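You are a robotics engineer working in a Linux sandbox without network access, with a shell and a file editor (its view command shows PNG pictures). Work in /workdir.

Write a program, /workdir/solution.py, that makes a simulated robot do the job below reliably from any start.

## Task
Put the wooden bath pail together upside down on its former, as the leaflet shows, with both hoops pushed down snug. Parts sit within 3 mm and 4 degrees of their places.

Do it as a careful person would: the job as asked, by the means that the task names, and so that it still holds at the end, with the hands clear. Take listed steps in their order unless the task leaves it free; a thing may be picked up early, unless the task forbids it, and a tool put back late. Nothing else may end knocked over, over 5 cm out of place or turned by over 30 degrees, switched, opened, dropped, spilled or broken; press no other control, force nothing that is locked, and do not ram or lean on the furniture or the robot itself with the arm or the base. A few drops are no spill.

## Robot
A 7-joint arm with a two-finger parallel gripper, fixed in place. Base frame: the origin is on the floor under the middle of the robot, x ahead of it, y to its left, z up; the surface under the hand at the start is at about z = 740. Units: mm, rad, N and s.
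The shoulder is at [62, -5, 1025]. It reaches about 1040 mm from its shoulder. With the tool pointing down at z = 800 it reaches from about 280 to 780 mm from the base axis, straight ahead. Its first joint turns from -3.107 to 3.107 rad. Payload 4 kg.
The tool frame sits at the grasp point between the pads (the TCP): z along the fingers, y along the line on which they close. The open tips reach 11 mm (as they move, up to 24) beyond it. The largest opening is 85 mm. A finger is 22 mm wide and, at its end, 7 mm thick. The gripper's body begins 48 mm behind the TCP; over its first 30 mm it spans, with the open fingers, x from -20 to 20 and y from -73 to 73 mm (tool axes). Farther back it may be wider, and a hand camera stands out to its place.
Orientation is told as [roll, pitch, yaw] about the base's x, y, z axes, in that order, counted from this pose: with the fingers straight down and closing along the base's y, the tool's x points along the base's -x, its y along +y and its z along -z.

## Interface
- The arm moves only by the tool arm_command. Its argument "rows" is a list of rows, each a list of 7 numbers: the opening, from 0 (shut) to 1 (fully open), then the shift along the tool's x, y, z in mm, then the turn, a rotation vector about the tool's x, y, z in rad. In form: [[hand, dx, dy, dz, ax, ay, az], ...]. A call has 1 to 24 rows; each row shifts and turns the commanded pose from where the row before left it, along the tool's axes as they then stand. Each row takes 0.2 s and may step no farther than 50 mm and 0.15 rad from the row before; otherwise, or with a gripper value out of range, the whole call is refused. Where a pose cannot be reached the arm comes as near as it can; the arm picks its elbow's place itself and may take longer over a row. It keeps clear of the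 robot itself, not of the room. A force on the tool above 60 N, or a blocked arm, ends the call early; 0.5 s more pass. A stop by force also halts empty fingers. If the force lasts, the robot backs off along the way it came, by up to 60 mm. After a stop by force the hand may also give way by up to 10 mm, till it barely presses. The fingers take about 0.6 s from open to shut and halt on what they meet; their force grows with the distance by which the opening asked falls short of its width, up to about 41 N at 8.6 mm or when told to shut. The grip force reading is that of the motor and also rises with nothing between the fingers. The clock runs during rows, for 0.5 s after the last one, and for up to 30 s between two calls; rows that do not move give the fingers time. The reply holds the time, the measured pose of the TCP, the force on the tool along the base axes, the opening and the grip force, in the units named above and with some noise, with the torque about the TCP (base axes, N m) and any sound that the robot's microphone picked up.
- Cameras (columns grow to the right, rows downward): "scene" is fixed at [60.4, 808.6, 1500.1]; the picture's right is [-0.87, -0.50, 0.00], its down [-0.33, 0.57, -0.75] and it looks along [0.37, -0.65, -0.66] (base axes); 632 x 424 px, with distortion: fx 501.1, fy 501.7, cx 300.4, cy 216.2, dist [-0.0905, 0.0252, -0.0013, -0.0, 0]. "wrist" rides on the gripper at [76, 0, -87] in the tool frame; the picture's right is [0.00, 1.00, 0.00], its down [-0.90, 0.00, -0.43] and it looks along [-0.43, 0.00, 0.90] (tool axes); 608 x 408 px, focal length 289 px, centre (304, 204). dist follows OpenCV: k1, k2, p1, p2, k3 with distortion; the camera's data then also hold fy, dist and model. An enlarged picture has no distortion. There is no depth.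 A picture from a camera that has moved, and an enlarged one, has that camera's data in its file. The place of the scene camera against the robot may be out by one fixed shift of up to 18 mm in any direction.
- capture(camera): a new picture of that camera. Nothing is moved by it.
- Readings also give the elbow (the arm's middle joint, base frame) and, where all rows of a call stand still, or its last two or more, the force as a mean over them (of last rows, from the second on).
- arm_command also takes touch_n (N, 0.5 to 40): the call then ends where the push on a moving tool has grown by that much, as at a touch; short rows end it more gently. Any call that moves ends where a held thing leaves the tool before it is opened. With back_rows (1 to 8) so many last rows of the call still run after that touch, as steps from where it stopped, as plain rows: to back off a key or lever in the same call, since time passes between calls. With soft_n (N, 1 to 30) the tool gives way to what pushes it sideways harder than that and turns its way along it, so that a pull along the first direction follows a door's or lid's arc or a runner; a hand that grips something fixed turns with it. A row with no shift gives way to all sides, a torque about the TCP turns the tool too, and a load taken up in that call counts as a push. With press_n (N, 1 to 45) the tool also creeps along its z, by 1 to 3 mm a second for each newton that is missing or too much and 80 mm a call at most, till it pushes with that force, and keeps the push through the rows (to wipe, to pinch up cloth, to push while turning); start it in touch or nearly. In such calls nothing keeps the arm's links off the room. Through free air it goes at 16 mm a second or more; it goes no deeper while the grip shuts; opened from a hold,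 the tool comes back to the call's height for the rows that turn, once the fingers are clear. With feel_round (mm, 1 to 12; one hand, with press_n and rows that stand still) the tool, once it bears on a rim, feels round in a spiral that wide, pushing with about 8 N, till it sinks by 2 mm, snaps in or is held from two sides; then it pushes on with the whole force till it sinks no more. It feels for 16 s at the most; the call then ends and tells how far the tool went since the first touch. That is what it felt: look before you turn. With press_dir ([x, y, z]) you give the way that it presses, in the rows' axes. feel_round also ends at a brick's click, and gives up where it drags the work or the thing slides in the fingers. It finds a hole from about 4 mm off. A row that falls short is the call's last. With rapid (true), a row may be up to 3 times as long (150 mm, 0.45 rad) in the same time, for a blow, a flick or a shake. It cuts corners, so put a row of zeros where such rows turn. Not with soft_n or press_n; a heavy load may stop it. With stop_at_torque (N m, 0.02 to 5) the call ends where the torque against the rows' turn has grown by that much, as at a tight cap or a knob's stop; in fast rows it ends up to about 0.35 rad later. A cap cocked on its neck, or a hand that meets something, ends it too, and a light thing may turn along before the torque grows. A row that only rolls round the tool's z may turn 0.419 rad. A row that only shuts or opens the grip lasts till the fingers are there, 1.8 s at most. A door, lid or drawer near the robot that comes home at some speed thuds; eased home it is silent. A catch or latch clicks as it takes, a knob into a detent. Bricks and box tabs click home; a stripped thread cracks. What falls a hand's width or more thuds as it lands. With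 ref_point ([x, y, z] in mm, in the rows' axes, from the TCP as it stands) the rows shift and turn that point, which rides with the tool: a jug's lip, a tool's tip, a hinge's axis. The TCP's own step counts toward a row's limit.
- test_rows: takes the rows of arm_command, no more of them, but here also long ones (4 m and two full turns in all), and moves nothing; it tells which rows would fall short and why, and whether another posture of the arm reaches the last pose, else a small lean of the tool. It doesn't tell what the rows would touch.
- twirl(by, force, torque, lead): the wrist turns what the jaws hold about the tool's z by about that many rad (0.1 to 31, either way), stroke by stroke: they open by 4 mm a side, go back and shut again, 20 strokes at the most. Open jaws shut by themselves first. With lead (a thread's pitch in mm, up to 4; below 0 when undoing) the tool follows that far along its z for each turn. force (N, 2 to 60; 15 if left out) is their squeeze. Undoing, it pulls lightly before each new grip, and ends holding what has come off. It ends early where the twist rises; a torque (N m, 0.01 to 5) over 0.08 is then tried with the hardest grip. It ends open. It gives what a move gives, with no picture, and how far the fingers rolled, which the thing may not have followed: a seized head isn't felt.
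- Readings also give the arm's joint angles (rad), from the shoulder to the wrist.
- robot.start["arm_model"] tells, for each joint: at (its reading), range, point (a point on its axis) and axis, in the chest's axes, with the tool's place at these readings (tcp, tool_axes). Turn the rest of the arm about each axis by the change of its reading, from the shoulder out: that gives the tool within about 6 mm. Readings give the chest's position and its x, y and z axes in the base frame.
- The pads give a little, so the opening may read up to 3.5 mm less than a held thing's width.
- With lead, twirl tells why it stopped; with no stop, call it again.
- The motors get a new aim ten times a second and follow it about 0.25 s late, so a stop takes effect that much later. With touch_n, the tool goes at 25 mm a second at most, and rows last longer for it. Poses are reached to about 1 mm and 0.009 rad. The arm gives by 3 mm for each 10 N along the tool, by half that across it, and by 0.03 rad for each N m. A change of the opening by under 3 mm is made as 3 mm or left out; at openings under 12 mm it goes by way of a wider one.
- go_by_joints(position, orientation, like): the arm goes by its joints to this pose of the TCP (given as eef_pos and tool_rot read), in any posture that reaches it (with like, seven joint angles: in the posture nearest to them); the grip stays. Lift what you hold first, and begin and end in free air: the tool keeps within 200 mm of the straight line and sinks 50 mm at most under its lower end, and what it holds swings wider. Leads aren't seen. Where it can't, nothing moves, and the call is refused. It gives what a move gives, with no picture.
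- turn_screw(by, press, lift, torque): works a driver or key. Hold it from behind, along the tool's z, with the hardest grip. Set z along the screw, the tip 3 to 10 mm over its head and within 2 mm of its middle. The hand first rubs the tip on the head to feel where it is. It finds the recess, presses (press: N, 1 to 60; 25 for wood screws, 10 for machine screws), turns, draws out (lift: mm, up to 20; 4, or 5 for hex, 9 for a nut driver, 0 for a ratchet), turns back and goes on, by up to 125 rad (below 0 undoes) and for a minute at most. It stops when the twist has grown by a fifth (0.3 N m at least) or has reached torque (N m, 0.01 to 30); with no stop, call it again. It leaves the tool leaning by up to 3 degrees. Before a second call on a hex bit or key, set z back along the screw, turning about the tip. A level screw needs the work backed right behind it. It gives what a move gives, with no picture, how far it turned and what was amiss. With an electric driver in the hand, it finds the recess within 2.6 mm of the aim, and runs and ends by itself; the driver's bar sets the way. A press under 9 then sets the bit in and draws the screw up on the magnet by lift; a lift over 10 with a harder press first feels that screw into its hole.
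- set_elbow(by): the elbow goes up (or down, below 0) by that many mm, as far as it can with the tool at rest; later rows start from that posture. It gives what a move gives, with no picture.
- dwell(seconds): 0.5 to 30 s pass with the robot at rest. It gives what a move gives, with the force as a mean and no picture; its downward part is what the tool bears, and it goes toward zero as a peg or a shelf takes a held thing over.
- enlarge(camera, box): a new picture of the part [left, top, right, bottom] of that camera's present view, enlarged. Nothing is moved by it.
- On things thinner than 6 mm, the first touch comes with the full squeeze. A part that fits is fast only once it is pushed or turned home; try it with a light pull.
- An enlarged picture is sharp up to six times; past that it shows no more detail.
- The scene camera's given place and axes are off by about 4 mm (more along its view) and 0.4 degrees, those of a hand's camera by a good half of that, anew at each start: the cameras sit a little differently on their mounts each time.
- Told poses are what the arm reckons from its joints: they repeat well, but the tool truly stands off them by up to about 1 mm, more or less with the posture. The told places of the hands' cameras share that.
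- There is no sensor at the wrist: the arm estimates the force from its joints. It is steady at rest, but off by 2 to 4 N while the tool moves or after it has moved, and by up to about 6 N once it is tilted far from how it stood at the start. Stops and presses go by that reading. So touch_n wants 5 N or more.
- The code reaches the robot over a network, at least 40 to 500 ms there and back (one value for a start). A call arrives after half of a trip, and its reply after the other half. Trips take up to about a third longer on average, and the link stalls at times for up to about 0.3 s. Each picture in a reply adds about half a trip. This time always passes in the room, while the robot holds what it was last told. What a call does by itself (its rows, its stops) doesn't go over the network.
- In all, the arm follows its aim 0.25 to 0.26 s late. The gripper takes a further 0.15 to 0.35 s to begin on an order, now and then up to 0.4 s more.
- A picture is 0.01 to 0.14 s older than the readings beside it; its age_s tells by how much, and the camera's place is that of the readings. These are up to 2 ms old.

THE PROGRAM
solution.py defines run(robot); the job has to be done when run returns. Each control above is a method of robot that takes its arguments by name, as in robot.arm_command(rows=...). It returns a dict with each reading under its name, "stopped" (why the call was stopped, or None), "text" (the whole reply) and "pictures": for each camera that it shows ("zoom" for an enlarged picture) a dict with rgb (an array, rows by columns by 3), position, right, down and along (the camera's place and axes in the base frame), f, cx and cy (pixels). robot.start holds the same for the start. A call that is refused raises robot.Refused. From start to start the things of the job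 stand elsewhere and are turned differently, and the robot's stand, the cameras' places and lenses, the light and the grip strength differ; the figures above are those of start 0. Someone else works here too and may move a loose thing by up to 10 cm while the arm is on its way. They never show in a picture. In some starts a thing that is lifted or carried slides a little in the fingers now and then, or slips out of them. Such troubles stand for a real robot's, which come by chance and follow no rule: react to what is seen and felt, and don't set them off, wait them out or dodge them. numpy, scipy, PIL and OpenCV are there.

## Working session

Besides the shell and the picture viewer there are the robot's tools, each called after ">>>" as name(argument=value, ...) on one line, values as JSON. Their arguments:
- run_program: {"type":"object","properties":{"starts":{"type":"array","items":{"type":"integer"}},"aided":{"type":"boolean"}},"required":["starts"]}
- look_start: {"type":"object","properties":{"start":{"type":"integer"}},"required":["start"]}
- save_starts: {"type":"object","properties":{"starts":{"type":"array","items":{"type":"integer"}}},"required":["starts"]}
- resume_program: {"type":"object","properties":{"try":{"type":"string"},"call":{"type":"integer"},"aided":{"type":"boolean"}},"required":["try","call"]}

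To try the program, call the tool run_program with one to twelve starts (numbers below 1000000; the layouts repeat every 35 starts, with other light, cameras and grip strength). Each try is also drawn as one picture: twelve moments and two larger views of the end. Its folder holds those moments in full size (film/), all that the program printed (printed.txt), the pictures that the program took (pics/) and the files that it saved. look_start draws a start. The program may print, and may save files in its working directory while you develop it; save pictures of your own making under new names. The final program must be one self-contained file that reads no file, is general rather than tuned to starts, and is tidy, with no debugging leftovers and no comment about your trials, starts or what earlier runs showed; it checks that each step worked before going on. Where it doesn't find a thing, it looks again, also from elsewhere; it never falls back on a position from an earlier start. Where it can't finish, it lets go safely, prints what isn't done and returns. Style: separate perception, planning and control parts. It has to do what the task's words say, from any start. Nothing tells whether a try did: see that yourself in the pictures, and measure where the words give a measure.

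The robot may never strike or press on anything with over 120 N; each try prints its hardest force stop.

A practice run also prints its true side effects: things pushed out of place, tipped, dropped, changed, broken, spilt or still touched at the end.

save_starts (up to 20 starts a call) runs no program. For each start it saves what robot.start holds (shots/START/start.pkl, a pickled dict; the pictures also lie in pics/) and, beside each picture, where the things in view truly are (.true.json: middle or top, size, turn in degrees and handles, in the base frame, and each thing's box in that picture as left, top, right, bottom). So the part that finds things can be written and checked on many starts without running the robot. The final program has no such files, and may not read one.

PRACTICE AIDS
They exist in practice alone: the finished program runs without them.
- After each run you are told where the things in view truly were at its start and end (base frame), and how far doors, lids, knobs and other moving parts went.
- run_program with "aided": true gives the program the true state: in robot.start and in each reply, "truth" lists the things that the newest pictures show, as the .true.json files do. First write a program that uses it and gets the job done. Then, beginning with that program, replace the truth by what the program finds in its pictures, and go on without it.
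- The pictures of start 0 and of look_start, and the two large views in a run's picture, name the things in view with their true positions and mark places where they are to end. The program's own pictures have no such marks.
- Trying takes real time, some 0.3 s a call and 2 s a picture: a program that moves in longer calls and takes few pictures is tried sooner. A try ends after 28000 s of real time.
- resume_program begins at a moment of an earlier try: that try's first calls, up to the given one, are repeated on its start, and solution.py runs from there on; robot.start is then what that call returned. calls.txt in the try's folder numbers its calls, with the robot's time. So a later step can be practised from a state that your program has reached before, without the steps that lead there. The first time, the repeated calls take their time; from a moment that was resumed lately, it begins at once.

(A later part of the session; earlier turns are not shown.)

```bash
cd /workdir && cat src/c_see.py src/d_find.py
```

```text
# =============================================================================================
# Perception: pictures
# =============================================================================================

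class Camera:
    """The wrist camera: where it is told to sit on the tool, and by how much it truly sits otherwise."""

    def __init__(self, picture, tool):
        self.told = tool.inv() @ self.told_pose(picture)
        self.error = Pose()
        self.focal, self.centre = picture["f"], np.array([picture["cx"], picture["cy"]])
        self.size = np.array(picture["rgb"].shape[1::-1])

    @staticmethod
    def told_pose(picture):
        return Pose.from_axes(picture["position"], picture["down"], picture["along"])

    def box_around(self, points, tool):
        """The part of the picture to enlarge so as to see these points."""
        local = (tool @ self.told @ self.error).local(points)
        pixels = local[:, :2] / np.maximum(local[:, 2:], 20) * self.focal + self.centre
        low, high = np.clip([pixels.min(0) - 8, pixels.max(0) + 8], 0, self.size)
        half = self.size / 2 * np.clip(((high - low) / self.size).max(), 0.2, 1)
        middle = np.clip((low + high) / 2, half, self.size - half)
        return [int(round(edge)) for edge in (*(middle - half), *(middle + half))]


class View:
    """One picture of the wrist camera, with the place from which it was taken."""

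    def __init__(self, picture, camera, opening):
        self.camera, self.told = camera, Camera.told_pose(picture)
        self.focal, self.centre = picture["f"], np.array([picture["cx"], picture["cy"]]) - 0.5
        self.colour = picture["rgb"].astype(np.float32)
        self.size = np.array(self.colour.shape[1::-1])
        self.tool = self.told @ camera.told.inv()
        self.fingers = Thing(fingers(round(opening)), self.tool)

    pose = property(lambda self: self.told @ self.camera.error)

    def project(self, points):
        local = self.pose.local(points)
        return local[..., :2] / np.maximum(local[..., 2:], 1) * self.focal + self.centre

    def frames(self, points, border=4):
        pixels = self.project(points)
        return ((pixels > border) & (pixels < self.size - 1 - border)).all(-1)

    @staticmethod
    def read(image, pixels):
        return cv2.remap(image, pixels.astype(np.float32), None, cv2.INTER_LINEAR, borderMode=cv2.BORDER_REPLICATE)

    def open_part(self, things):
        """1 for the pixels that look past the fingers and these things."""
        mask = np.ones(self.colour.shape[:2], np.float32)
        bodies = [self.tool.apply(list(product(*zip(box.low - 1.5, box.high + 1.5)))) for box in self.fingers.shape.solids]
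        for points in bodies + [thing.pose.apply(thing.shape.skin) for thing in things]:
            cv2.fillConvexPoly(mask, cv2.convexHull(np.clip(self.project(points), -1e4, 1e4).astype(np.int32)), 0)
        mask[[0, -1]] = mask[:, [0, -1]] = 0
        return mask

    def likeness(self, material):
        """How much each pixel looks like pale wood, dark wood or copper, from 0 to 1."""
        red, green, _ = np.moveaxis(cv2.GaussianBlur(self.colour, (0, 0), 0.8) + 3, 2, 0)
        warmth = np.log(red / green)
        if material == "pale":
            likeness = np.interp(warmth, (-0.08, -0.02, 0.16, 0.26), (0, 1, 1, 0)) * np.interp(green, (125, 180), (0, 1))
        else:
            likeness = np.interp(warmth, (0.45, 0.85) if material == "copper" else (0.08, 0.22), (0, 1))
        return likeness.astype(np.float32)

    def visible_edges(self, thing, others):
        """Which of the thing's edge points can be seen, and are not run together with another edge."""
        edges = thing.shape.edges
        points = thing.pose.apply(edges[:, 0])
        sight = unit(thing.pose.local(self.pose.p) - edges[:, 0])
        facing = np.sort(np.einsum("nij,nj->ni", edges[:, 2:], sight), 1)
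        seen = self.frames(points) & (facing[:, 1] > 0.1) & (np.abs(np.sum(edges[:, 1] * sight, 1)) < 0.97)
        seen &= (facing[:, 0] < 0.03) | (facing[:, 0] > 0.12)
        for other in (self.fingers, thing, *others):
            if seen.any():
                seen[seen] = ~other.hides(points[seen], self.pose.p)
        return seen

    def find_edges(self, points, tangents, reach):
        """Looks across each edge point for the edge in the picture, up to about reach mm away.

        Returns how far it lies, in mm; the direction in space along which that is measured;
        how clear the edge is, from 0 to 1; and the pixels per mm."""
        pose = self.pose
        local = pose.local(points)
        pixels, scale = self.project(points), self.focal / local[:, 2]
        along = unit(self.project(points + 0.1 * tangents) - pixels)
        across = along[:, ::-1] * [1, -1]
        width = np.clip(reach * scale, 1.2, 40)[:, None]
        count = int(2 * (1.6 * width.max() + 3))
        steps = np.arange(-count, count + 1) * 0.5
        line = pixels[:, None] + across[:, None] * steps[:, None]
        profile = sum(self.read(self.colour, line + k * along[:, None]) for k in (-1.6, 0, 1.6)) / 3
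        slope = 2 * np.sqrt((gaussian_filter1d(profile, 1.7, 1, order=1) ** 2).mean(2))
        before, peak, after = slope[:, :-2], slope[:, 1:-1], slope[:, 2:]
        clearness = np.where((peak >= before) & (peak > after), peak ** 2 / (peak ** 2 + 7.0 ** 2), 0)
        merit = clearness * peak ** 0.3 * np.exp(-0.5 * (steps[1:-1] / width) ** 2)
        best = np.arange(len(points)), merit.argmax(1)
        bend = np.minimum(before[best] - 2 * peak[best] + after[best], -1e-6)
        offset = steps[1:-1][best[1]] + 0.25 * np.clip((before[best] - after[best]) / bend, -2, 2)
        way = np.column_stack([across, -np.sum(across * local[:, :2], 1) / local[:, 2]]) @ pose.R.T
        return offset / scale, way, clearness[best], scale


# =============================================================================================
# Perception: fitting known shapes to the edges in pictures
# =============================================================================================

FREE = (30, 30, 30, 0.5, 0.5, 0.5)          # how far a guess may be off: mm along and rad about three axes
FREE_ROUND = (30, 30, 30, 0.3, 0.3, 1e-5)
LEVEL_ROUND = (30, 30, 10, 1e-5, 1e-5, 1e-5)
ON_TOP = (30, 30, 0.05, 1e-5, 1e-5, 0.5)
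ON_TOP_ROUND = (30, 30, 0.05, 1e-5, 1e-5, 1e-5)
FAR, NEAR = (7, 5, 3.5, 2.5, 1.5, 1, 0.7), (2.5, 1.5, 1, 0.7)       # mm within which edges are sought, turn by turn


def fit(guess, views, slack=FREE, reaches=FAR, others=(), axes=np.eye(3), calibrate=False):
    """The thing moved to where its edges meet those in the views. slack is counted along the axes
    (columns); others may hide parts of it. With calibrate, the camera's error is fitted as well."""
    thing, camera = guess.at(guess.pose), views[0].camera
    edges = guess.shape.edges
    frame = np.kron(np.eye(2), axes)
    stiffness = np.zeros((12, 12))
    stiffness[:6, :6] = frame / np.square(slack) @ frame.T
    stiffness[6:, 6:] = np.diag(1 / np.square([4, 4, 4, 0.01, 0.01, 0.01]) if calibrate else np.full(6, 1e14))
    for turn, reach in enumerate(reaches):
        if turn in (0, len(reaches) // 2):
            seen = [view.visible_edges(thing, others) for view in views]
        rows = []
        for view, shown in zip(views, seen):
            if shown.any():
                points = thing.pose.apply(edges[shown, 0])
                offset, way, clearness, scale = view.find_edges(points, edges[shown, 1] @ thing.pose.R.T, reach)
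                eye = view.pose
                rows.append(np.column_stack([way, np.cross(points - thing.pose.p, way), -way @ eye.R,
                                             -np.cross(points - eye.p, way) @ eye.R, offset, clearness, scale]))
        if sum(map(len, rows)) < 12:
            return Thing(guess.shape, guess.pose, 0.0)
        rows = np.vstack(rows)
        J, (offset, clearness, scale) = rows[:, :12], rows[:, 12:].T
        moved = np.r_[thing.pose.p - guess.pose.p, rotvec(thing.pose.R @ guess.pose.R.T),
                      calibrate * camera.error.p, calibrate * rotvec(camera.error.R)]
        noise, step = np.hypot(0.3, 0.35 / scale), np.zeros(12)
        for spread in (0.8 * reach, 0.5 * reach, 0.3 * reach, 0.3 * reach):
            weight = 0.15 * clearness / noise ** 2 / (1 + ((offset - J @ step) / np.maximum(noise, spread)) ** 2) ** 1.5
            step = np.linalg.solve((J.T * weight) @ J + stiffness, (J.T * weight) @ offset - stiffness @ moved)
        thing.pose = thing.pose.turned(step[3:6]).shifted(step[:3])
        if calibrate:
            camera.error = camera.error @ Pose(step[6:9], rot(step[9:]))
    thing.support = float(np.mean(clearness * np.exp(-0.5 * ((offset - J @ step) / (1.4 * noise)) ** 2)))
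    return thing


def best_of(things):
    return max(things, key=lambda thing: thing.support)


def polish(thing, views, slack=FREE, others=(), tries=6):
    """Shakes a fit out of wrong pairings of edges by fitting again from places close by."""
    chance = np.random.default_rng(0)
    for _ in range(tries):
        shift, turn = np.split(chance.normal(size=6) * np.minimum(slack, [1.6] * 3 + [0.025] * 3), 2)
        thing = best_of([thing, fit(thing.at(thing.pose.turned(turn).shifted(shift)), views, slack, NEAR, others)])
    return thing


# =============================================================================================
# Perception: finding things
# =============================================================================================

SURE_STAVE, SURE_ROUND = 0.42, 0.45         # the support from which a fit is believed


class Search:
    """Slides outlines of things over a part of the table, where views show a material outside known things."""

    def __init__(self, views, material, middle, half, step, known=()):
        self.step, self.levels = step, {}
        self.ticks = [m + step * np.arange(-int(h / step), int(h / step) + 1)
                      for m, h in zip(middle, np.broadcast_to(half, 2))]
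        masks = [view.open_part(known) for view in views]
        self.images = [(view, np.dstack([view.likeness(material) * mask, mask])) for view, mask in zip(views, masks)]

    def level(self, z, margin):
        """The material's likeness at this height, as the mean of the views."""
        z = 3 * round(z / 3)
        if (z, margin) not in self.levels:
            x, y = (t[0] + self.step * np.arange(-margin, len(t) + margin) for t in self.ticks)
            grid = np.stack(np.meshgrid(x, y, [z], indexing="ij"), -1)[:, :, 0]
            total = sum(view.read(image, view.project(grid)) for view, image in self.images)
            self.levels[z, margin] = total[..., 0] / (total[..., 1] + 0.25)
        return self.levels[z, margin]

    def run(self, shape, poses, count, apart, inset=3.5, outset=3.5):
        """Guesses of where the shape stands in one of the poses, shifted level; the likeliest first."""
        margin = int((np.linalg.norm(np.abs(shape.bounds).max(0)) + outset) / self.step) + 1
        size = [len(t) for t in self.ticks]
        best, which = np.full(size, -1.0, np.float32), np.zeros(size, int)
        for index, pose in enumerate(poses):
            upward = shape.edges[:, 2:] @ pose.R[2] > 0.45
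            outline = np.flatnonzero(upward.sum(1) == 1)
            outline = outline[::len(outline) // (30 if len(poses) > 200 else 120) + 1]
            outward = np.where(upward[outline, :1], shape.edges[outline, 3], shape.edges[outline, 2])
            score = np.zeros(size, np.float32)
            for offset, tally in ((-inset, np.add), (outset, np.subtract)):
                for x, y, z in pose.apply(shape.edges[outline, 0] + offset * outward):
                    i, j = margin + round(x / self.step), margin + round(y / self.step)
                    tally(score, self.level(z, margin)[i:i + size[0], j:j + size[1]], out=score)
            score /= len(outline)
            which[score > best] = index
            np.maximum(best, score, out=best)
        guesses = []
        while len(guesses) < count and best.max() > 0.05:
            i, j = np.unravel_index(best.argmax(), size)
            x, y = self.ticks[0][i], self.ticks[1][j]
            guesses.append(Thing(shape, poses[which[i, j]].shifted([x, y, 0]), float(best[i, j])))
            best[np.hypot(self.ticks[0][:, None] - x, self.ticks[1] - y) < apart] = -1
        return guesses


def resting(shape, R, z):
    """The pose over the origin in which the shape, turned by R, rests at height z."""
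    return Pose(Z * (z - (shape.skin @ R[2]).min()), R)


def overlap(one, other):
    """How deep the one thing would stick in the other."""
    return -other.distance(one.pose.apply(np.vstack([one.shape.skin, one.shape.core])), 1.0).min()


def fits_in(stave, others):
    """Whether the stave sticks neither in the table nor in another thing."""
    return stave.pose.apply(STAVE.skin)[:, 2].min() > TABLE_Z - 3 and all(overlap(stave, other) < 2.9 for other in others)


def find_former(views, middle, half):
    guesses = Search(views, "dark", middle, half, 3).run(FORMER, [resting(FORMER, np.eye(3), TABLE_Z)], 4, 30, 6, 6)
    return best_of([fit(guess, views, ON_TOP_ROUND) for guess in guesses] + [Thing(FORMER, Pose())])


def find_board(shape, views, middle, half, others):
    """The rack or the hoop board."""
    poses = [resting(shape, rot(Z * yaw), TABLE_Z) for yaw in deg(np.arange(0, 180, 2.5))]
    search = Search(views, "dark", middle, half, 5, others)
    guesses = search.run(Shape("board", shape.solids[:1], step=14), poses, 4, 20, 7, 7)
    return best_of([fit(Thing(shape, guess.pose.turned(Z * quarter)), views, ON_TOP, FAR, others)
                    for guess in guesses for quarter in deg([0, 90, 180, 270])] + [Thing(shape, Pose())])


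def find_round(shape, views, middle, half, heights, others=()):
    """The bottom or a hoop, lying about level with its foot near one of these heights."""
    hoop = shape in HOOP_SEATS
    search = Search(views, "copper" if hoop else "pale", middle, half, 2 if hoop else 3)
    guesses = search.run(shape, [Pose(Z * z) for z in heights], 3, 8, *((1.2, 9) if hoop else (5, 5)))
    fits = [fit(fit(guess, views, ON_TOP_ROUND, FAR, others), views, FREE_ROUND, FAR[2:], others) for guess in guesses]
    return polish(best_of(fits), views, FREE_ROUND, others, 14 if hoop else 2) if fits else Thing(shape, Pose())


def stave_flips(stave):
    """The stave as it is, turned end for end, turned over, and both; each with the same upper outline."""
    turns = (0 * X, np.pi * OUT_OF_STAVE, np.pi * ALONG_STAVE, np.pi * Y)
    flips = [stave.pose @ Pose().turned(turn, [0.2, 0, 0]) for turn in turns]
    return [stave.at(pose) for pose in flips]


def guess_staves(views, middle, half, count, others):
    """Rough poses of staves, standing, leaning or lying, that are not among the others."""
    search = Search(views, "pale", middle, half, 2.5, [thing for thing in others if thing.shape in (STAVE, BOTTOM)])

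    def poses(leans, lifts, turn=360):
        return [resting(STAVE, rot(Z * yaw) @ rot(Y * deg(lean)), TABLE_Z + BOARD + lift)
                for lean in leans for lift in lifts for yaw in deg(np.arange(0, turn, 6))]

    more = min(count, 4) + 2
    upright = (search.run(STAVE, poses([0], [0, 12]), count + 2, 20)
               + search.run(STAVE, poses([-30, -20, -10, 15, 25, 35], [0]), more, 20))
    lying = (search.run(STAVE, poses([95], [-6, 0, 6, 12], 180), more, 14)
             + search.run(STAVE, poses([48, 60, 72, 84], [0, 8]), more, 14))
    return upright + [flip for guess in lying for flip in stave_flips(guess)]


def sift_staves(guesses, views, count, others):
    """Up to count staves that the views bear out, fitted from the guesses."""
    fits, found = [fit(guess, views, FREE, FAR, others) for guess in guesses], []
    while len(found) < count:
        around = (*found, *others)
        fits = [stave for stave in fits if fits_in(stave, around)]
        if not fits:
            break
        stave = best_of(fits)
        fits.remove(stave)
        stave = best_of([fit(flip, views, FREE, FAR[1:], around) for flip in stave_flips(stave)])
        stave = polish(stave, views, FREE, around, 3)
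        if stave.support < SURE_STAVE:
            break
        if fits_in(stave, around):
            found.append(stave)
            fits = [fit(other, views, FREE, NEAR, (stave, *around)) if 15 < other.pose.gap(stave.pose)[0] < 110 else other
                    for other in fits]
    return found


def find_staves(views, middle, half, count, others, guesses=()):
    """Up to count staves; each one that is found makes the search for the rest easier."""
    found = sift_staves(guesses, views, count, others)
    while len(found) < count:
        around, missing = (*found, *others), count - len(found)
        more = sift_staves(guess_staves(views, middle, half, missing, around), views, missing, around)
        if not more:
            break
        found += more
    return found


def find_in_hand(held, view, others):
    """The held thing as the view shows it; it may have slid or turned between the pads."""
    axes, tips = view.tool.R, view.tool.apply(17 * Z)
    firm = fit(held, [view], (0.4, 0.3, 0.4, 0.006, 0.006, 0.006), NEAR, others, axes)
    slack = (6, 0.6, 6, 0.04, 0.15, 0.04)
    slid = fit(held, [view], slack, FAR[1:], others, axes)
    if max(firm.support, slid.support) < 0.6:
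        slid = best_of([slid] + [fit(held.at(held.pose.turned(view.tool.y * turn, tips).shifted(view.tool.z * out)),
                                     [view], slack, FAR[1:], others, axes)
                                 for turn in (0, -0.12, 0.12, -0.25, 0.25, -0.45, 0.45) for out in (0, 6)])
    return slid if slid.support > firm.support + 0.08 else firm


class World:
    """Where everything is believed to be."""

    def __init__(self):
        self.things = []
        self.phase = -np.pi / 2     # the bearing of the first stave's place from the former's middle

    def all(self, *shapes):
        return [thing for thing in self.things if thing.shape in shapes]

    def one(self, shape):
        return next(iter(self.all(shape)), None)

    def but(self, *things):
        return [thing for thing in self.things if thing not in things]

    def put(self, thing, instead=None):
        """Notes the thing, in place of what was known of it."""
        self.things = self.but(instead if thing.shape is STAVE else self.one(thing.shape)) + [thing]
        return thing

    def forget(self, *things):
        self.things = self.but(*things)

    def obstacles(self, *but):
        return self.but(*but) + [Thing(BACKGROUND, former.pose) for former in self.all(FORMER)]

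    def on_former(self, radius, angle, height):
        return Pose(self.one(FORMER).pose.p + radius * heading(angle) + height * Z, rot(Z * angle))

    def stave_place(self, number):
        return self.on_former(STAVE_RADIUS, self.phase + number * 2 * np.pi / STAVES, 50)

    def seated(self):
        """The staves that stand at their places on the former, by the numbers of those."""
        seated = {}
        for stave in self.all(STAVE):
            angle = bearing(stave.pose.p - self.one(FORMER).pose.p)
            distance, turn = stave.pose.gap(self.on_former(STAVE_RADIUS + 0.8, angle, 50))
            if distance < 3.2 and turn < deg(6):
                seated[round((angle - self.phase) * STAVES / (2 * np.pi)) % STAVES] = stave
        return seated

    def off_centre(self, thing):
        return (thing.pose.p - self.one(FORMER).pose.p) * [1, 1, 0]

    def height(self, thing):
        return thing.pose.p[2] - self.one(FORMER).pose.p[2]
```

```bash
cd /workdir && cat src/e_kin.py src/f_plan.py
```

```text
# =============================================================================================
# Planning: the arm
# =============================================================================================

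class Kinematics:
    """The arm's chain from the robot's own model; all methods take many postures at once."""

    def __init__(self, start):
        model = start["arm_model"]
        chest = Pose(start["chest position"], np.array(start["chest axes"]).T)
        self.at = np.array(model["at"])
        self.low, self.high = np.array(model["range"]).T
        self.points = chest.apply(model["point"])
        self.axes = unit(np.array(model["axis"]) @ chest.R.T)
        self.tool = chest @ Pose(model["tcp"], rot(rotvec(np.array(model["tool_axes"]).T)))
        self.cross = np.array([np.cross(np.eye(3), a) for a in self.axes])
        tip, turn, points, _ = self.forward(np.zeros((1, 7)))
        self.upright = turn[0]
        self.shoulder = np.array([*points[0, 0, :2], points[0, 1, 2]])
        self.upper_arm, self.forearm = np.diff(points[0, [1, 3, 5], 2])
        self.hand = tip[0, 2] - points[0, 5, 2]

    def forward(self, q):
        """Tool positions and axes, and each joint's point and axis."""
        turn = np.tile(np.eye(3), (len(q), 1, 1))
        shift = np.zeros((len(q), 3))
        points, axes = np.empty((2, len(q), 7, 3))
        for j in range(7):
            points[:, j] = turn @ self.points[j] + shift
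            axes[:, j] = turn @ self.axes[j]
            a = (q[:, j] - self.at[j])[:, None, None]
            K = self.cross[j]
            turn = turn @ (np.eye(3) + np.sin(a) * K + (1 - np.cos(a)) * (K @ K))
            shift = points[:, j] - turn @ self.points[j]
        return turn @ self.tool.p + shift, turn @ self.tool.R, points, axes

    def drawn_in(self, tool):
        """The pose, shifted level towards the robot as far as the arm's length asks."""
        wrist = tool.p - self.hand * tool.z - self.shoulder
        most = np.sqrt(max((0.99 * (self.upper_arm + self.forearm)) ** 2 - wrist[2] ** 2, 0))
        return tool.shifted(unit(wrist * [1, 1, 0]) * min(most - np.hypot(*wrist[:2]), 0))

    def raised(self, tool, body, floor):
        """The pose, raised till the body is above the floor."""
        lift = floor - tool.apply(body)[:, 2].min()
        return self.drawn_in(tool.shifted(Z * lift)) if lift > 0 else tool

    def seeds(self, p, R):
        """Elbow-up postures close to the poses, with the wrist's first joint near its middle."""
        wrist = p - self.hand * R[:, :, 2] - self.shoulder
        a, b = self.upper_arm, self.forearm
        reach = np.clip(np.linalg.norm(wrist, axis=1), abs(a - b) + 1, a + b - 1)
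        q = np.zeros((len(p), 7))
        q[:, 0] = bearing(wrist)
        q[:, 3] = np.arccos((reach ** 2 - a ** 2 - b ** 2) / (2 * a * b))
        q[:, 1] = (np.arctan2(np.hypot(wrist[:, 0], wrist[:, 1]), wrist[:, 2])
                   - np.arctan2(b * np.sin(q[:, 3]), a + b * np.cos(q[:, 3])))
        arm = Rotation.from_euler("ZY", np.column_stack([q[:, 0], q[:, 1] + q[:, 3]])).as_matrix()
        M = arm.transpose(0, 2, 1) @ R @ self.upright.T
        sign = np.where(M[:, 0, 2] < -1.5 * np.abs(M[:, 1, 2]), -1.0, 1.0)
        q[:, 4] = -np.arctan2(sign * M[:, 1, 2], sign * M[:, 0, 2])
        q[:, 5] = sign * np.arccos(np.clip(M[:, 2, 2], -1, 1))
        q[:, 6] = -np.arctan2(sign * M[:, 2, 1], -sign * M[:, 2, 0])
        return q

    def solve(self, p, R, q, rounds=8):
        """Postures near q that reach the poses, and whether they do so with room to spare."""
        room = np.array([0.2, 0.15, 0.2, 0.16, 0.2, 0.06, 0.15])
        ease = np.array([1, 1, 0.4, 1, 1, 1, 1])[:, None]
        q = np.clip(q, self.low + room, self.high - room)
        for _ in range(rounds):
            tip, turn, points, axes = self.forward(q)
            error = np.hstack([(p - tip) / 300, rotvec(R @ turn.transpose(0, 2, 1))])
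            J = np.concatenate([np.cross(axes, tip[:, None] - points) / 300, axes], 2)
            normal = J.transpose(0, 2, 1) @ (ease * J) + 3e-4 * np.eye(6)
            step = (ease * J @ np.linalg.solve(normal, error[:, :, None]))[:, :, 0]
            step /= np.maximum(1, np.abs(step).max(1, keepdims=True) / 0.4)
            q = np.clip(q + step, self.low + room, self.high - room)
        return q, np.linalg.norm(error, axis=1) < 0.003

    def follow(self, paths):
        """Postures along each of many equally long lists of poses, and which lists can be followed."""
        good = np.ones(len(paths), bool)
        track = []
        for poses in zip(*paths):
            p, R = np.array([a.p for a in poses]), np.array([a.R for a in poses])
            q, reached = self.solve(p, R, track[-1] if track else self.seeds(p, R))
            good &= reached
            track.append(q)
        return np.stack(track, 1), good

    def swing(self, start, end, joints, end_joints, body, floor):
        """Poses from start to end as the joints turn evenly, raised to keep the body above the floor."""
        share = np.linspace(0, 1, 41)
        p, R, _, _ = self.forward(joints + share[:, None] * (end_joints - joints))
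        first, last = (Pose(p[k], R[k]).inv() @ pose for k, pose in ((0, start), (-1, end)))
        poses = [Pose(*model) @ first.towards(last, s) for *model, s in zip(p, R, share)]
        lowest = np.array([pose.apply(body)[:, 2].min() for pose in poses])
        level = np.minimum(floor, np.minimum(lowest[0] + 1000 * share, lowest[-1] + 1000 * (1 - share)))
        return [self.raised(pose, body, height) for pose, height in zip(poses, level - 1e-6)]


def turning_time(joints, others):
    """About how long the arm takes from one posture to the others."""
    return (np.abs(others - joints) * [2.6, 2.6, 1.5, 2.2, 1.4, 1.8, 1.4]).max(-1)


# =============================================================================================
# Planning: looks, grips and ways
# =============================================================================================

CRUISE = TABLE_Z + 145          # nothing that travels hangs lower than this


@dataclass(eq=False)
class Way:
    """Poses of the tool from free air to a goal, and the posture at the first of them."""
    poses: list
    cost: float = 0.0
    joints: np.ndarray = None

    goal = property(lambda self: self.poses[-1])


@dataclass(eq=False)
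class Grip:
    """A way to a thing, the jaws' opening on it and when they hold, and the thing's pose in the tool then."""
    way: Way
    opening: float
    width: float
    held: Pose
    leeway: float = 2.0
    closing: tuple = (0,)       # the openings asked for, one after another


def clearance(body, poses, things):
    """The least distance of a body's points, at any of the poses, from the things and the table."""
    points = np.vstack([pose.apply(body) for pose in poses])
    middle, reach = (points.min(0) + points.max(0)) / 2, np.linalg.norm(np.ptp(points, axis=0)) / 2
    near = [thing for thing in things if thing.distance(middle[None], reach + 25)[0] < reach + 25]
    return min([points[:, 2].min() - TABLE_Z] + [thing.distance(points).min() for thing in near])


def between(poses, step=12.0):
    """The poses, with more of them in the gaps."""
    return [poses[0]] + [a.towards(b, share) for a, b in zip(poses, poses[1:])
                         for share in np.linspace(0, 1, int(a.gap(b)[0] / step) + 2)[1:]]


def reachable(kin, ways, joints):
    """Those of the ways that the arm can follow, also from well above; each is charged for the time to get there."""
    if not ways:
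        return []
    for way in ways:
        way.poses[0] = kin.drawn_in(way.poses[0])
    track, good = kin.follow([[kin.raised(way.poses[0], -70 * Z[None], CRUISE + 110), *way.poses] for way in ways])
    for way, postures in zip(ways, track):
        way.joints = postures[1]
        strain = np.maximum(np.abs(postures[:, 4]).max() - 1.3, 0) + 3 * np.maximum(0.5 - postures[:, 3].min(), 0)
        way.cost += 0.1 * turning_time(joints, way.joints) + strain
    return sorted([way for way, ok in zip(ways, good) if ok], key=lambda way: way.cost)


def plan_looks(kin, camera, joints, things, target, distance, count, steep):
    """Ways to tool poses that show the target from well-spread sides, in a handy order."""
    sight = Pose(-distance * unit([0, -0.12, 1])).inv()
    aimed = (camera.told @ sight @ Pose(R=rot(0.12 * X))).inv()
    sights = [-Z] + [np.sin(lean) * heading(side) - np.cos(lean) * Z
                     for lean in (0.5 * steep, steep, 1.45 * steep) for side in deg(np.arange(0, 360, 30))]
    options = [(sight, Pose.from_axes(target, heading(roll), sight) @ aimed)
               for sight in sights for roll in deg(np.arange(0, 360, 30))]
    options = [(sight, tool) for sight, tool in options if tool.z[2] < -0.8 and tool.p[2] > CRUISE]
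    if not options:
        return []
    track, good = kin.follow([[tool] for _, tool in options])
    sights, upright = np.array([sight for sight, _ in options]), np.array([-tool.z[2] for _, tool in options])
    chosen, spread = [], np.full(len(sights), 1.5 * steep)
    while len(chosen) < count and good.any():
        merit = (12 * spread - 8 * np.maximum(angle_between(sights, -Z) - steep, 0) + 4 * upright
                 - 0.6 * turning_time(joints, track[:, 0]))
        best = np.argmax(np.where(good, merit, -np.inf))
        good[best] = False
        if clearance(hand_points(MAX_OPENING), [options[best][1]], things) > 12:
            joints, spread = track[best, 0], np.minimum(spread, angle_between(sights, sights[best]))
            chosen.append(Way([options[best][1]], joints=joints))
    return chosen


def free_grips(kin, joints, grips, things):
    """Yields the grips that the arm reaches and the hand has room for, the best first."""
    by_way = {grip.way: grip for grip in grips}
    for way in reachable(kin, list(by_way), joints):
        grip = by_way[way]
        hand = hand_points(grip.opening)
        if (clearance(hand, [way.goal], things) > grip.leeway
                and clearance(hand, between([kin.raised(way.poses[0], hand, CRUISE), *way.poses]), things) > grip.leeway):
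            yield grip


def first_free(kin, joints, ways, body, things, leeway):
    """The best of the ways along which the body keeps clear of the things, or None."""
    return next((way for way in reachable(kin, ways, joints)
                 if clearance(body, [way.goal], things) > leeway and clearance(body, between(way.poses), things) > leeway), None)


# The bottom is taken by its rim where that overhangs, and slid to the former's middle afterwards.

def bottom_grips(bottom):
    middle, grips = bottom.pose.apply(5 * Z), []
    for way_in, side in product(heading(deg(np.arange(0, 360, 10))), (1, -1)):
        level = Pose.from_axes(middle - 77 * way_in, side * Z, way_in)
        tool = level.turned(np.cross(Z, way_in) * deg(9), bottom.pose.p + PEDESTAL_RADIUS * way_in)
        before = tool.shifted(-40 * way_in)
        grips.append(Grip(Way([before.shifted(95 * Z), before, tool]), 52, 10, level.inv() @ bottom.pose, 5, (38, 24, 14, 0)))
    return grips


def bottom_ways(world, held):
    """Ways to lay the held bottom on the former, short of its middle by what the lower finger needs."""
    hand, ways = held.inv(), []
    short = max(100 - np.linalg.norm(hand.p[:2]), 0)
    for angle in deg(np.arange(0, 360, 10)):
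        turn = Pose(R=rot(Z * (angle - bearing(hand.p))))
        tool = Pose(world.on_former(short, angle, FORMER_TOP + 0.5).p) @ turn @ hand
        ways.append(Way([tool.shifted(55 * Z), tool.shifted(8 * Z), tool]))
    return ways


def centring_ways(world, bottom):
    """Ways on which the two fingertips, 40 mm apart, push the bottom to the former's middle."""
    stop = np.sqrt(BOTTOM_RADIUS ** 2 - 20 ** 2) + PAD_HALF_WIDTH - 0.1
    off, ways = world.off_centre(bottom), []
    for aside, side in product(deg([0, -12, 12, -25, 25, -50, 50]), (1, -1)):
        place = world.on_former(stop, bearing(off) + aside, FORMER_TOP + 2 + tip_reach(40))
        tool = Pose.from_axes(place.p, side * place.y, -Z)
        before = tool.shifted(place.x * (np.linalg.norm(off) + 9))
        ways.append(Way([before.shifted(50 * Z), before, tool], 10 * abs(aside)))
    return ways


# A stave goes on the former held by its faces at the narrow end. One that lies is first
# taken by its edges and stood against a rail of the rack.

def face_grips(stave):
    grips = []
    holds = [(0, 0, 10), (0, 0, 6.5), (0, 12, 10), (0, -12, 10), (18, -3, 7), (-18, 3, 7), (18, 8, 7), (-18, -8, 7),
             (35, 10, 4.5), (-35, -10, 4.5)]
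    for (swing, across, depth), side in product(holds, (1, -1)):
        bend = rot(Z * across / 77)
        tip = bend @ [76.25 + SLOPE * depth, 0, 50 - depth] - STAVE_RADIUS * X
        down = bend @ rot(OUT_OF_STAVE * deg(-swing)) @ -ALONG_STAVE
        hold = Pose.from_axes(tip - down * tip_reach(10), side * bend @ OUT_OF_STAVE, down)
        tool = stave.pose @ hold
        for opening, cost in ((30, 0), (20, 1.5)):
            way = Way([tool.shifted(-62 * tool.z), tool.shifted(-22 * tool.z), tool],
                      cost + abs(swing) / 12 + abs(across) / 6 + (10 - depth) / 2)
            grips.append(Grip(way, opening, 9.3, hold.inv()))
    return grips


def edge_grips(stave, floor, leans, spots=(6, 18, -6, 30, -18, 40, -30, -40)):
    """Grips across the stave at these spots along it, as deep as the floor allows, leaning towards its narrow end."""
    stave = stave.at(stave.pose.shifted(-Z * min(clearance(STAVE.skin, [stave.pose], floor), 0)))
    shares = np.linspace(0, 1, 101)
    ridges = [stave.pose.apply(STAVE_WALL.place(np.column_stack([np.ones(101), np.full(101, side), shares]))) for side in (0, 1)]
    up, along = stave.pose.R @ OUT_OF_STAVE, stave.pose.R @ ALONG_STAVE
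    level = unit(np.cross(along, Z))
    rolls = (0,) if abs(stave.pose.y[2]) < 0.04 else (0, 0.5, 1)
    depths, grips = np.arange(-6, 10.1, 0.2), []
    for lean, spot, roll in product(leans, spots, rolls):
        across = unit((1 - roll) * stave.pose.y + roll * level * np.sign(level @ stave.pose.y))
        ends = [ridge[50 + spot] for ridge in ridges]
        width = abs((ends[1] - ends[0]) @ across)
        down = -np.cos(deg(lean)) * np.sign(up[2]) * up - np.sin(deg(lean)) * along
        tool = Pose.from_axes(np.mean(ends, 0), across, down - across * (down @ across))
        tips = tool.apply(list(product((-11, 0, 11), np.outer((-1, 1), width / 2 + np.array([0, 6, 12])).ravel(), [0])))
        sunk = tips + depths[:, None, None] * tool.z
        gaps = np.min([sunk[..., 2] - TABLE_Z] + [board.distance(sunk) for board in floor], (0, 2))
        tool = tool.shifted(tool.z * (depths[np.argmax(np.r_[gaps[1:], 0] < 0.2)] - tip_reach(width)))
        bite = min(np.minimum(tip_reach(width) - z, PAD_HALF_WIDTH - np.abs(x)).max()
                   for x, _, z in (tool.local(ridge).T for ridge in ridges))
        cost = abs(lean - leans[0]) / 20 + abs(spot - 4) / 14 + 0.3 * roll + max(5 - bite, 0)
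        for tool, (play, more) in product((tool, tool.turned(np.pi * tool.z)), ((11, 0), (6, 1))):
            if bite > 1.8 and tool.z[2] < -0.5:
                way = Way([tool.shifted(-70 * tool.z), tool.shifted(-25 * tool.z), tool], cost + more)
                grips.append(Grip(way, round(width + play), width, tool.inv() @ stave.pose, 0.9, (width - 3.5,)))
    return grips


def plan_seating(kin, joints, world, held, opening, others):
    """The way that brings the held stave down outside the next place, between its neighbours and into the groove."""
    seated = world.seated()
    place = world.stave_place(min(set(range(STAVES)) - set(seated)))
    steps = [(8, 125), (8, 30), (7, 8.5), (1.0, 8), (0.4, 0)]
    poses = [place.shifted(out * place.x + up * Z) @ held.inv() for out, up in steps]
    lift = 1.2 - clearance(hand_points(15), poses[-1:], world.all(BOTTOM))
    poses[-1] = poses[-1].shifted(Z * max(lift, 1.0))
    strays = [thing for thing in others if thing.shape not in (FORMER, BOTTOM) and thing not in seated.values()]
    if opening > MAX_OPENING / 2 or lift > 6 or clearance(held.apply(STAVE.skin), between(poses), strays) < 0:
        return None
    return first_free(kin, joints, [Way(poses)], hand_points(15), others, 0.5)


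def plan_standing(kin, joints, world, held, opening, others):
    """The way that stands the held stave on the rack with its hollow side against a tall rail."""
    rack, ways = world.one(RACK), []
    for rail, side, x in product(TALL_RAILS, (1, -1), np.arange(-126, 127, 21)):
        place = rack.pose @ Pose((x, rail + side * 9.7, 50.8), rot(Z * side * np.pi / 2))
        place = place.turned(place.y * deg(2), place.apply(-20 * Z))
        steps = [(5, 60), (3, 15), (0, 14), (0, 0)]
        ways.append(Way([place.shifted(out * place.x + up * Z) @ held.inv() for out, up in steps], abs(x) / 100))
    return next((way for way in reachable(kin, ways, joints) if has_room(kin, world, way, held, opening, others, 5)), None)


def plan_laying(kin, joints, world, held, opening, others):
    """The way that lays the held stave on a board, turned so that it can be stood up from there."""
    hollow_up = held.x[2] > 0
    lying = resting(STAVE, rot(Y * deg(95 if hollow_up else -85)), TABLE_Z + BOARD + 0.3)
    hold, hand = held.inv(), hand_points(round(opening - 10))
    lying = lying.shifted(Z * max(TABLE_Z + BOARD + 0.5 - (lying @ hold).apply(hand)[:, 2].min(), 0))
    if lying.p[2] > TABLE_Z + 30:
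        return None
    again = edge_grips(Thing(STAVE, lying.shifted(-BOARD * Z)), [], (24,), (6,))[0]
    spots = [board.pose.apply((x, y, 0)) * [1, 1, 0] for board in world.all(RACK, TRAY)
             for x in np.arange(-90, 91, 30) for y in np.arange(-105, 106, 30)]
    loose = [thing for thing in others if thing.shape is not TRAY]
    spots = [spot for spot in spots if min(thing.distance((spot + (TABLE_Z + 16) * Z)[None], 60)[0] for thing in loose
                                           if thing.shape is not RACK) > 42]
    ways = []
    for spot, yaw in product(spots, deg(np.arange(0, 360, 30))):
        tool = Pose(spot, rot(Z * yaw)) @ lying @ hold
        ways.append(Way([tool.shifted(60 * Z), tool.shifted(10 * Z), tool], np.linalg.norm(spot - world.one(RACK).pose.p * [1, 1, 0]) / 100))
    later = {way: Way([way.goal @ held @ lying.inv() @ pose.shifted(BOARD * Z) for pose in again.way.poses])
             for way in reachable(kin, ways, joints)}
    handy = reachable(kin, list(later.values()), joints)
    for way in sorted((way for way in later if later[way] in handy), key=lambda way: way.cost + later[way].cost):
        if (has_room(kin, world, way, held, opening, others, 0.4)
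                and clearance(hand_points(MAX_OPENING), [later[way].goal.shifted(4 * Z)], others) > 3):
            return way
    return None


def has_room(kin, world, way, held, opening, others, leeway):
    """Whether the stave can be set down on this way, and the opened hand can back off."""
    hand, stave = hand_points(opening), held.apply(STAVE.skin)
    back = way.goal.shifted(-45 * way.goal.z)
    boards = world.all(RACK, TRAY)
    return (clearance(stave, [way.goal], boards) > -0.5
            and clearance(stave, between([way.goal, way.poses[0], kin.raised(way.poses[0], stave, CRUISE)]),
                          [thing for thing in others if thing not in boards]) > 5
            and clearance(hand, [way.goal], others) > leeway
            and clearance(hand, between([way.poses[0], way.goal, back, kin.raised(back, hand, CRUISE)], 25), others) > leeway)


def burden(stave, others):
    """How much it would disturb other staves to lift this one."""
    lifted = [stave.pose.shifted(Z * lift) for lift in (5, 12, 25, 50)]
    covered = [other for other in others if clearance(STAVE.skin, lifted, [other]) < -1]
    leaning = [other for other in others if other.shape is STAVE and overlap(stave, other) > -0.99
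               and deg(6) < angle_between(other.pose.z, Z) and other.pose.z[2] < stave.pose.z[2] and stave.pose.z[2] > 0.5]
    return 30 * len(covered) + 15 * len(leaning)


def plan_stave(kin, joints, world, staves):
    """Which of the staves to move next and the grip for it, or None."""
    floor = world.all(RACK, TRAY)
    means = [(0, face_grips, plan_seating),
             (8, lambda stave: edge_grips(stave, floor, (24, 16, 8, 36, 50, 66)), plan_standing),
             (10, face_grips, plan_standing),
             (12, lambda stave: edge_grips(stave, floor, (0, -10, 10, -20, 24, -32, -45)), plan_laying)]
    ranks = {stave: burden(stave, world.but(stave)) + np.linalg.norm(world.off_centre(stave)) / 300 - stave.pose.z[2]
             for stave in staves}
    for stave, (_, grips, plan) in sorted(product(staves, means), key=lambda option: ranks[option[0]] + option[1][0]):
        others = world.obstacles(stave)
        for grip in islice(free_grips(kin, joints, grips(stave), others), 24):
            if plan(kin, grip.way.joints, world, grip.held, grip.opening, others):
                return stave, grip
    return None


def plan_dragging(kin, joints, world, staves):
    """For staves that cannot be gripped: the one to drag with the fingertips on its face, and the way down and along."""
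    options = {}
    for stave in staves:
        others, boards = world.obstacles(stave), world.all(RACK, TRAY)
        loose = [thing for thing in others if thing.shape is not TRAY]
        up = stave.pose.R @ OUT_OF_STAVE
        face = stave.pose.apply((6.2 if up[2] > 0 else -2, 0, 0))
        sides = stave.pose.apply(list(product([0], (-34, 34), (-10, 20)))) * [1, 1, 0] + (TABLE_Z + 24) * Z
        out = unit((face - kin.shoulder) * [1, 1, 0])
        for slide in [length * way for length in (35, 60) for way in heading(deg(np.arange(0, 360, 30)))]:
            if clearance(STAVE.core, between([stave.pose, stave.pose.shifted(slide)]), others) < 0.5:
                continue
            room = min(thing.distance(sides + slide, 14).min() for thing in loose)
            edge = min(board.distance((face + slide)[None] * [1, 1, 0] + TABLE_Z * Z, 90)[0] for board in boards)
            far = np.linalg.norm((face + slide - kin.shoulder)[:2]) - 0.92 * (kin.upper_arm + kin.forearm)
            cost = burden(stave, others) + np.linalg.norm(slide) / 60 - room / 4 + edge / 15 + max(far, 0) / 12
            for lean, side in product((0, 12, 24), (1, -1)):
                tool = Pose.from_axes(face, side * np.cross(Z, out), np.tan(deg(lean)) * out - Z)
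                tool = tool.shifted(tool.x * np.sign(tool.x @ out) * PAD_HALF_WIDTH * (lean > 0) - tool.z * tip_reach(12))
                options[Way([tool.shifted(60 * Z), tool.shifted(6 * Z), tool, tool.shifted(slide)], cost + lean / 24)] = stave
    for way in reachable(kin, list(options), joints):
        if clearance(hand_points(12), between(way.poses), world.obstacles(options[way])) > 2:
            return options[way], way
    return None


# A hoop is taken by its wall, let go over the staves and pushed down with a corner of the shut fingers.

def hoop_grips(hoop):
    wall, grips = hoop.shape.solids[0], []
    for angle, slant, swing, side in product(deg(np.arange(0, 360, 15)), (5, 0, -5), (0, 10, -10, 20, -20), (1, -1)):
        out = heading(angle)
        tip = out * (wall.outer[0] + wall.inner[0]) / 2 + Z * (2.5 + 11 * abs(np.sin(deg(swing))))
        down = rot(out * deg(swing)) @ (out * SLOPE - Z)
        hold = Pose.from_axes(tip - down * tip_reach(3), side * out, down)
        tool = hoop.pose @ hold.turned(np.cross(Z, out) * deg(5 - slant), tip + 5 * Z)
        for opening, cost in ((22, 0), (14, 1.5)):
            way = Way([tool.shifted(-85 * tool.z), tool.shifted(-26 * tool.z), tool], cost + (5 - slant) / 4 + abs(swing) / 8)
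            grips.append(Grip(way, opening, 3.5, hold.inv(), 1.2))
    return grips


def hoop_ways(world, held):
    """Ways that bring the held hoop level round the staves' ends, with the fingertips just above them."""
    tips = held.local([(x, y, tip_reach(14)) for x in (-11, 11) for y in (-14, 14)])
    ways = []
    for angle in deg(np.arange(0, 360, 10)):
        tool = world.on_former(0, angle, 100 + 1.3 - tips[:, 2].min()) @ held.inv()
        ways.append(Way([tool.shifted(45 * Z), tool.shifted(10 * Z), tool]))
    return ways


def push_ways(world, hoop, angle, travel):
    """Ways that push the hoop down along the staves by travel at most, at about this bearing."""
    wall, ways = hoop.shape.solids[0], []
    for aside, lean, side in product(deg([0, -15, 15, -30, 30, -45, 45]), (13, 18), (1, -1)):
        out = heading(angle + aside)
        height = hoop.pose.apply(wall.z[1] * Z + wall.inner[1] * hoop.pose.R.T @ out)[2] - world.one(FORMER).pose.p[2]
        corner = world.on_former(STAVE_WALL.outer[0] - SLOPE * height + 0.5, angle + aside, height)
        tool = Pose.from_axes(corner.p, side * corner.y, -Z - out * np.tan(deg(lean)))
        tool = tool.shifted(tool.x * np.sign(tool.x @ out) * PAD_HALF_WIDTH - tool.z * tip_reach(0))
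        up = corner.R @ ALONG_STAVE
        over = tool.shifted(up * (125 - height) + 6 * out)
        ways.append(Way([over, tool.shifted(12 * up + 2.5 * out), tool.shifted(4 * up), tool.shifted(-travel * up)],
                        4 * abs(aside) + (lean - 13) / 5))
    return ways
```

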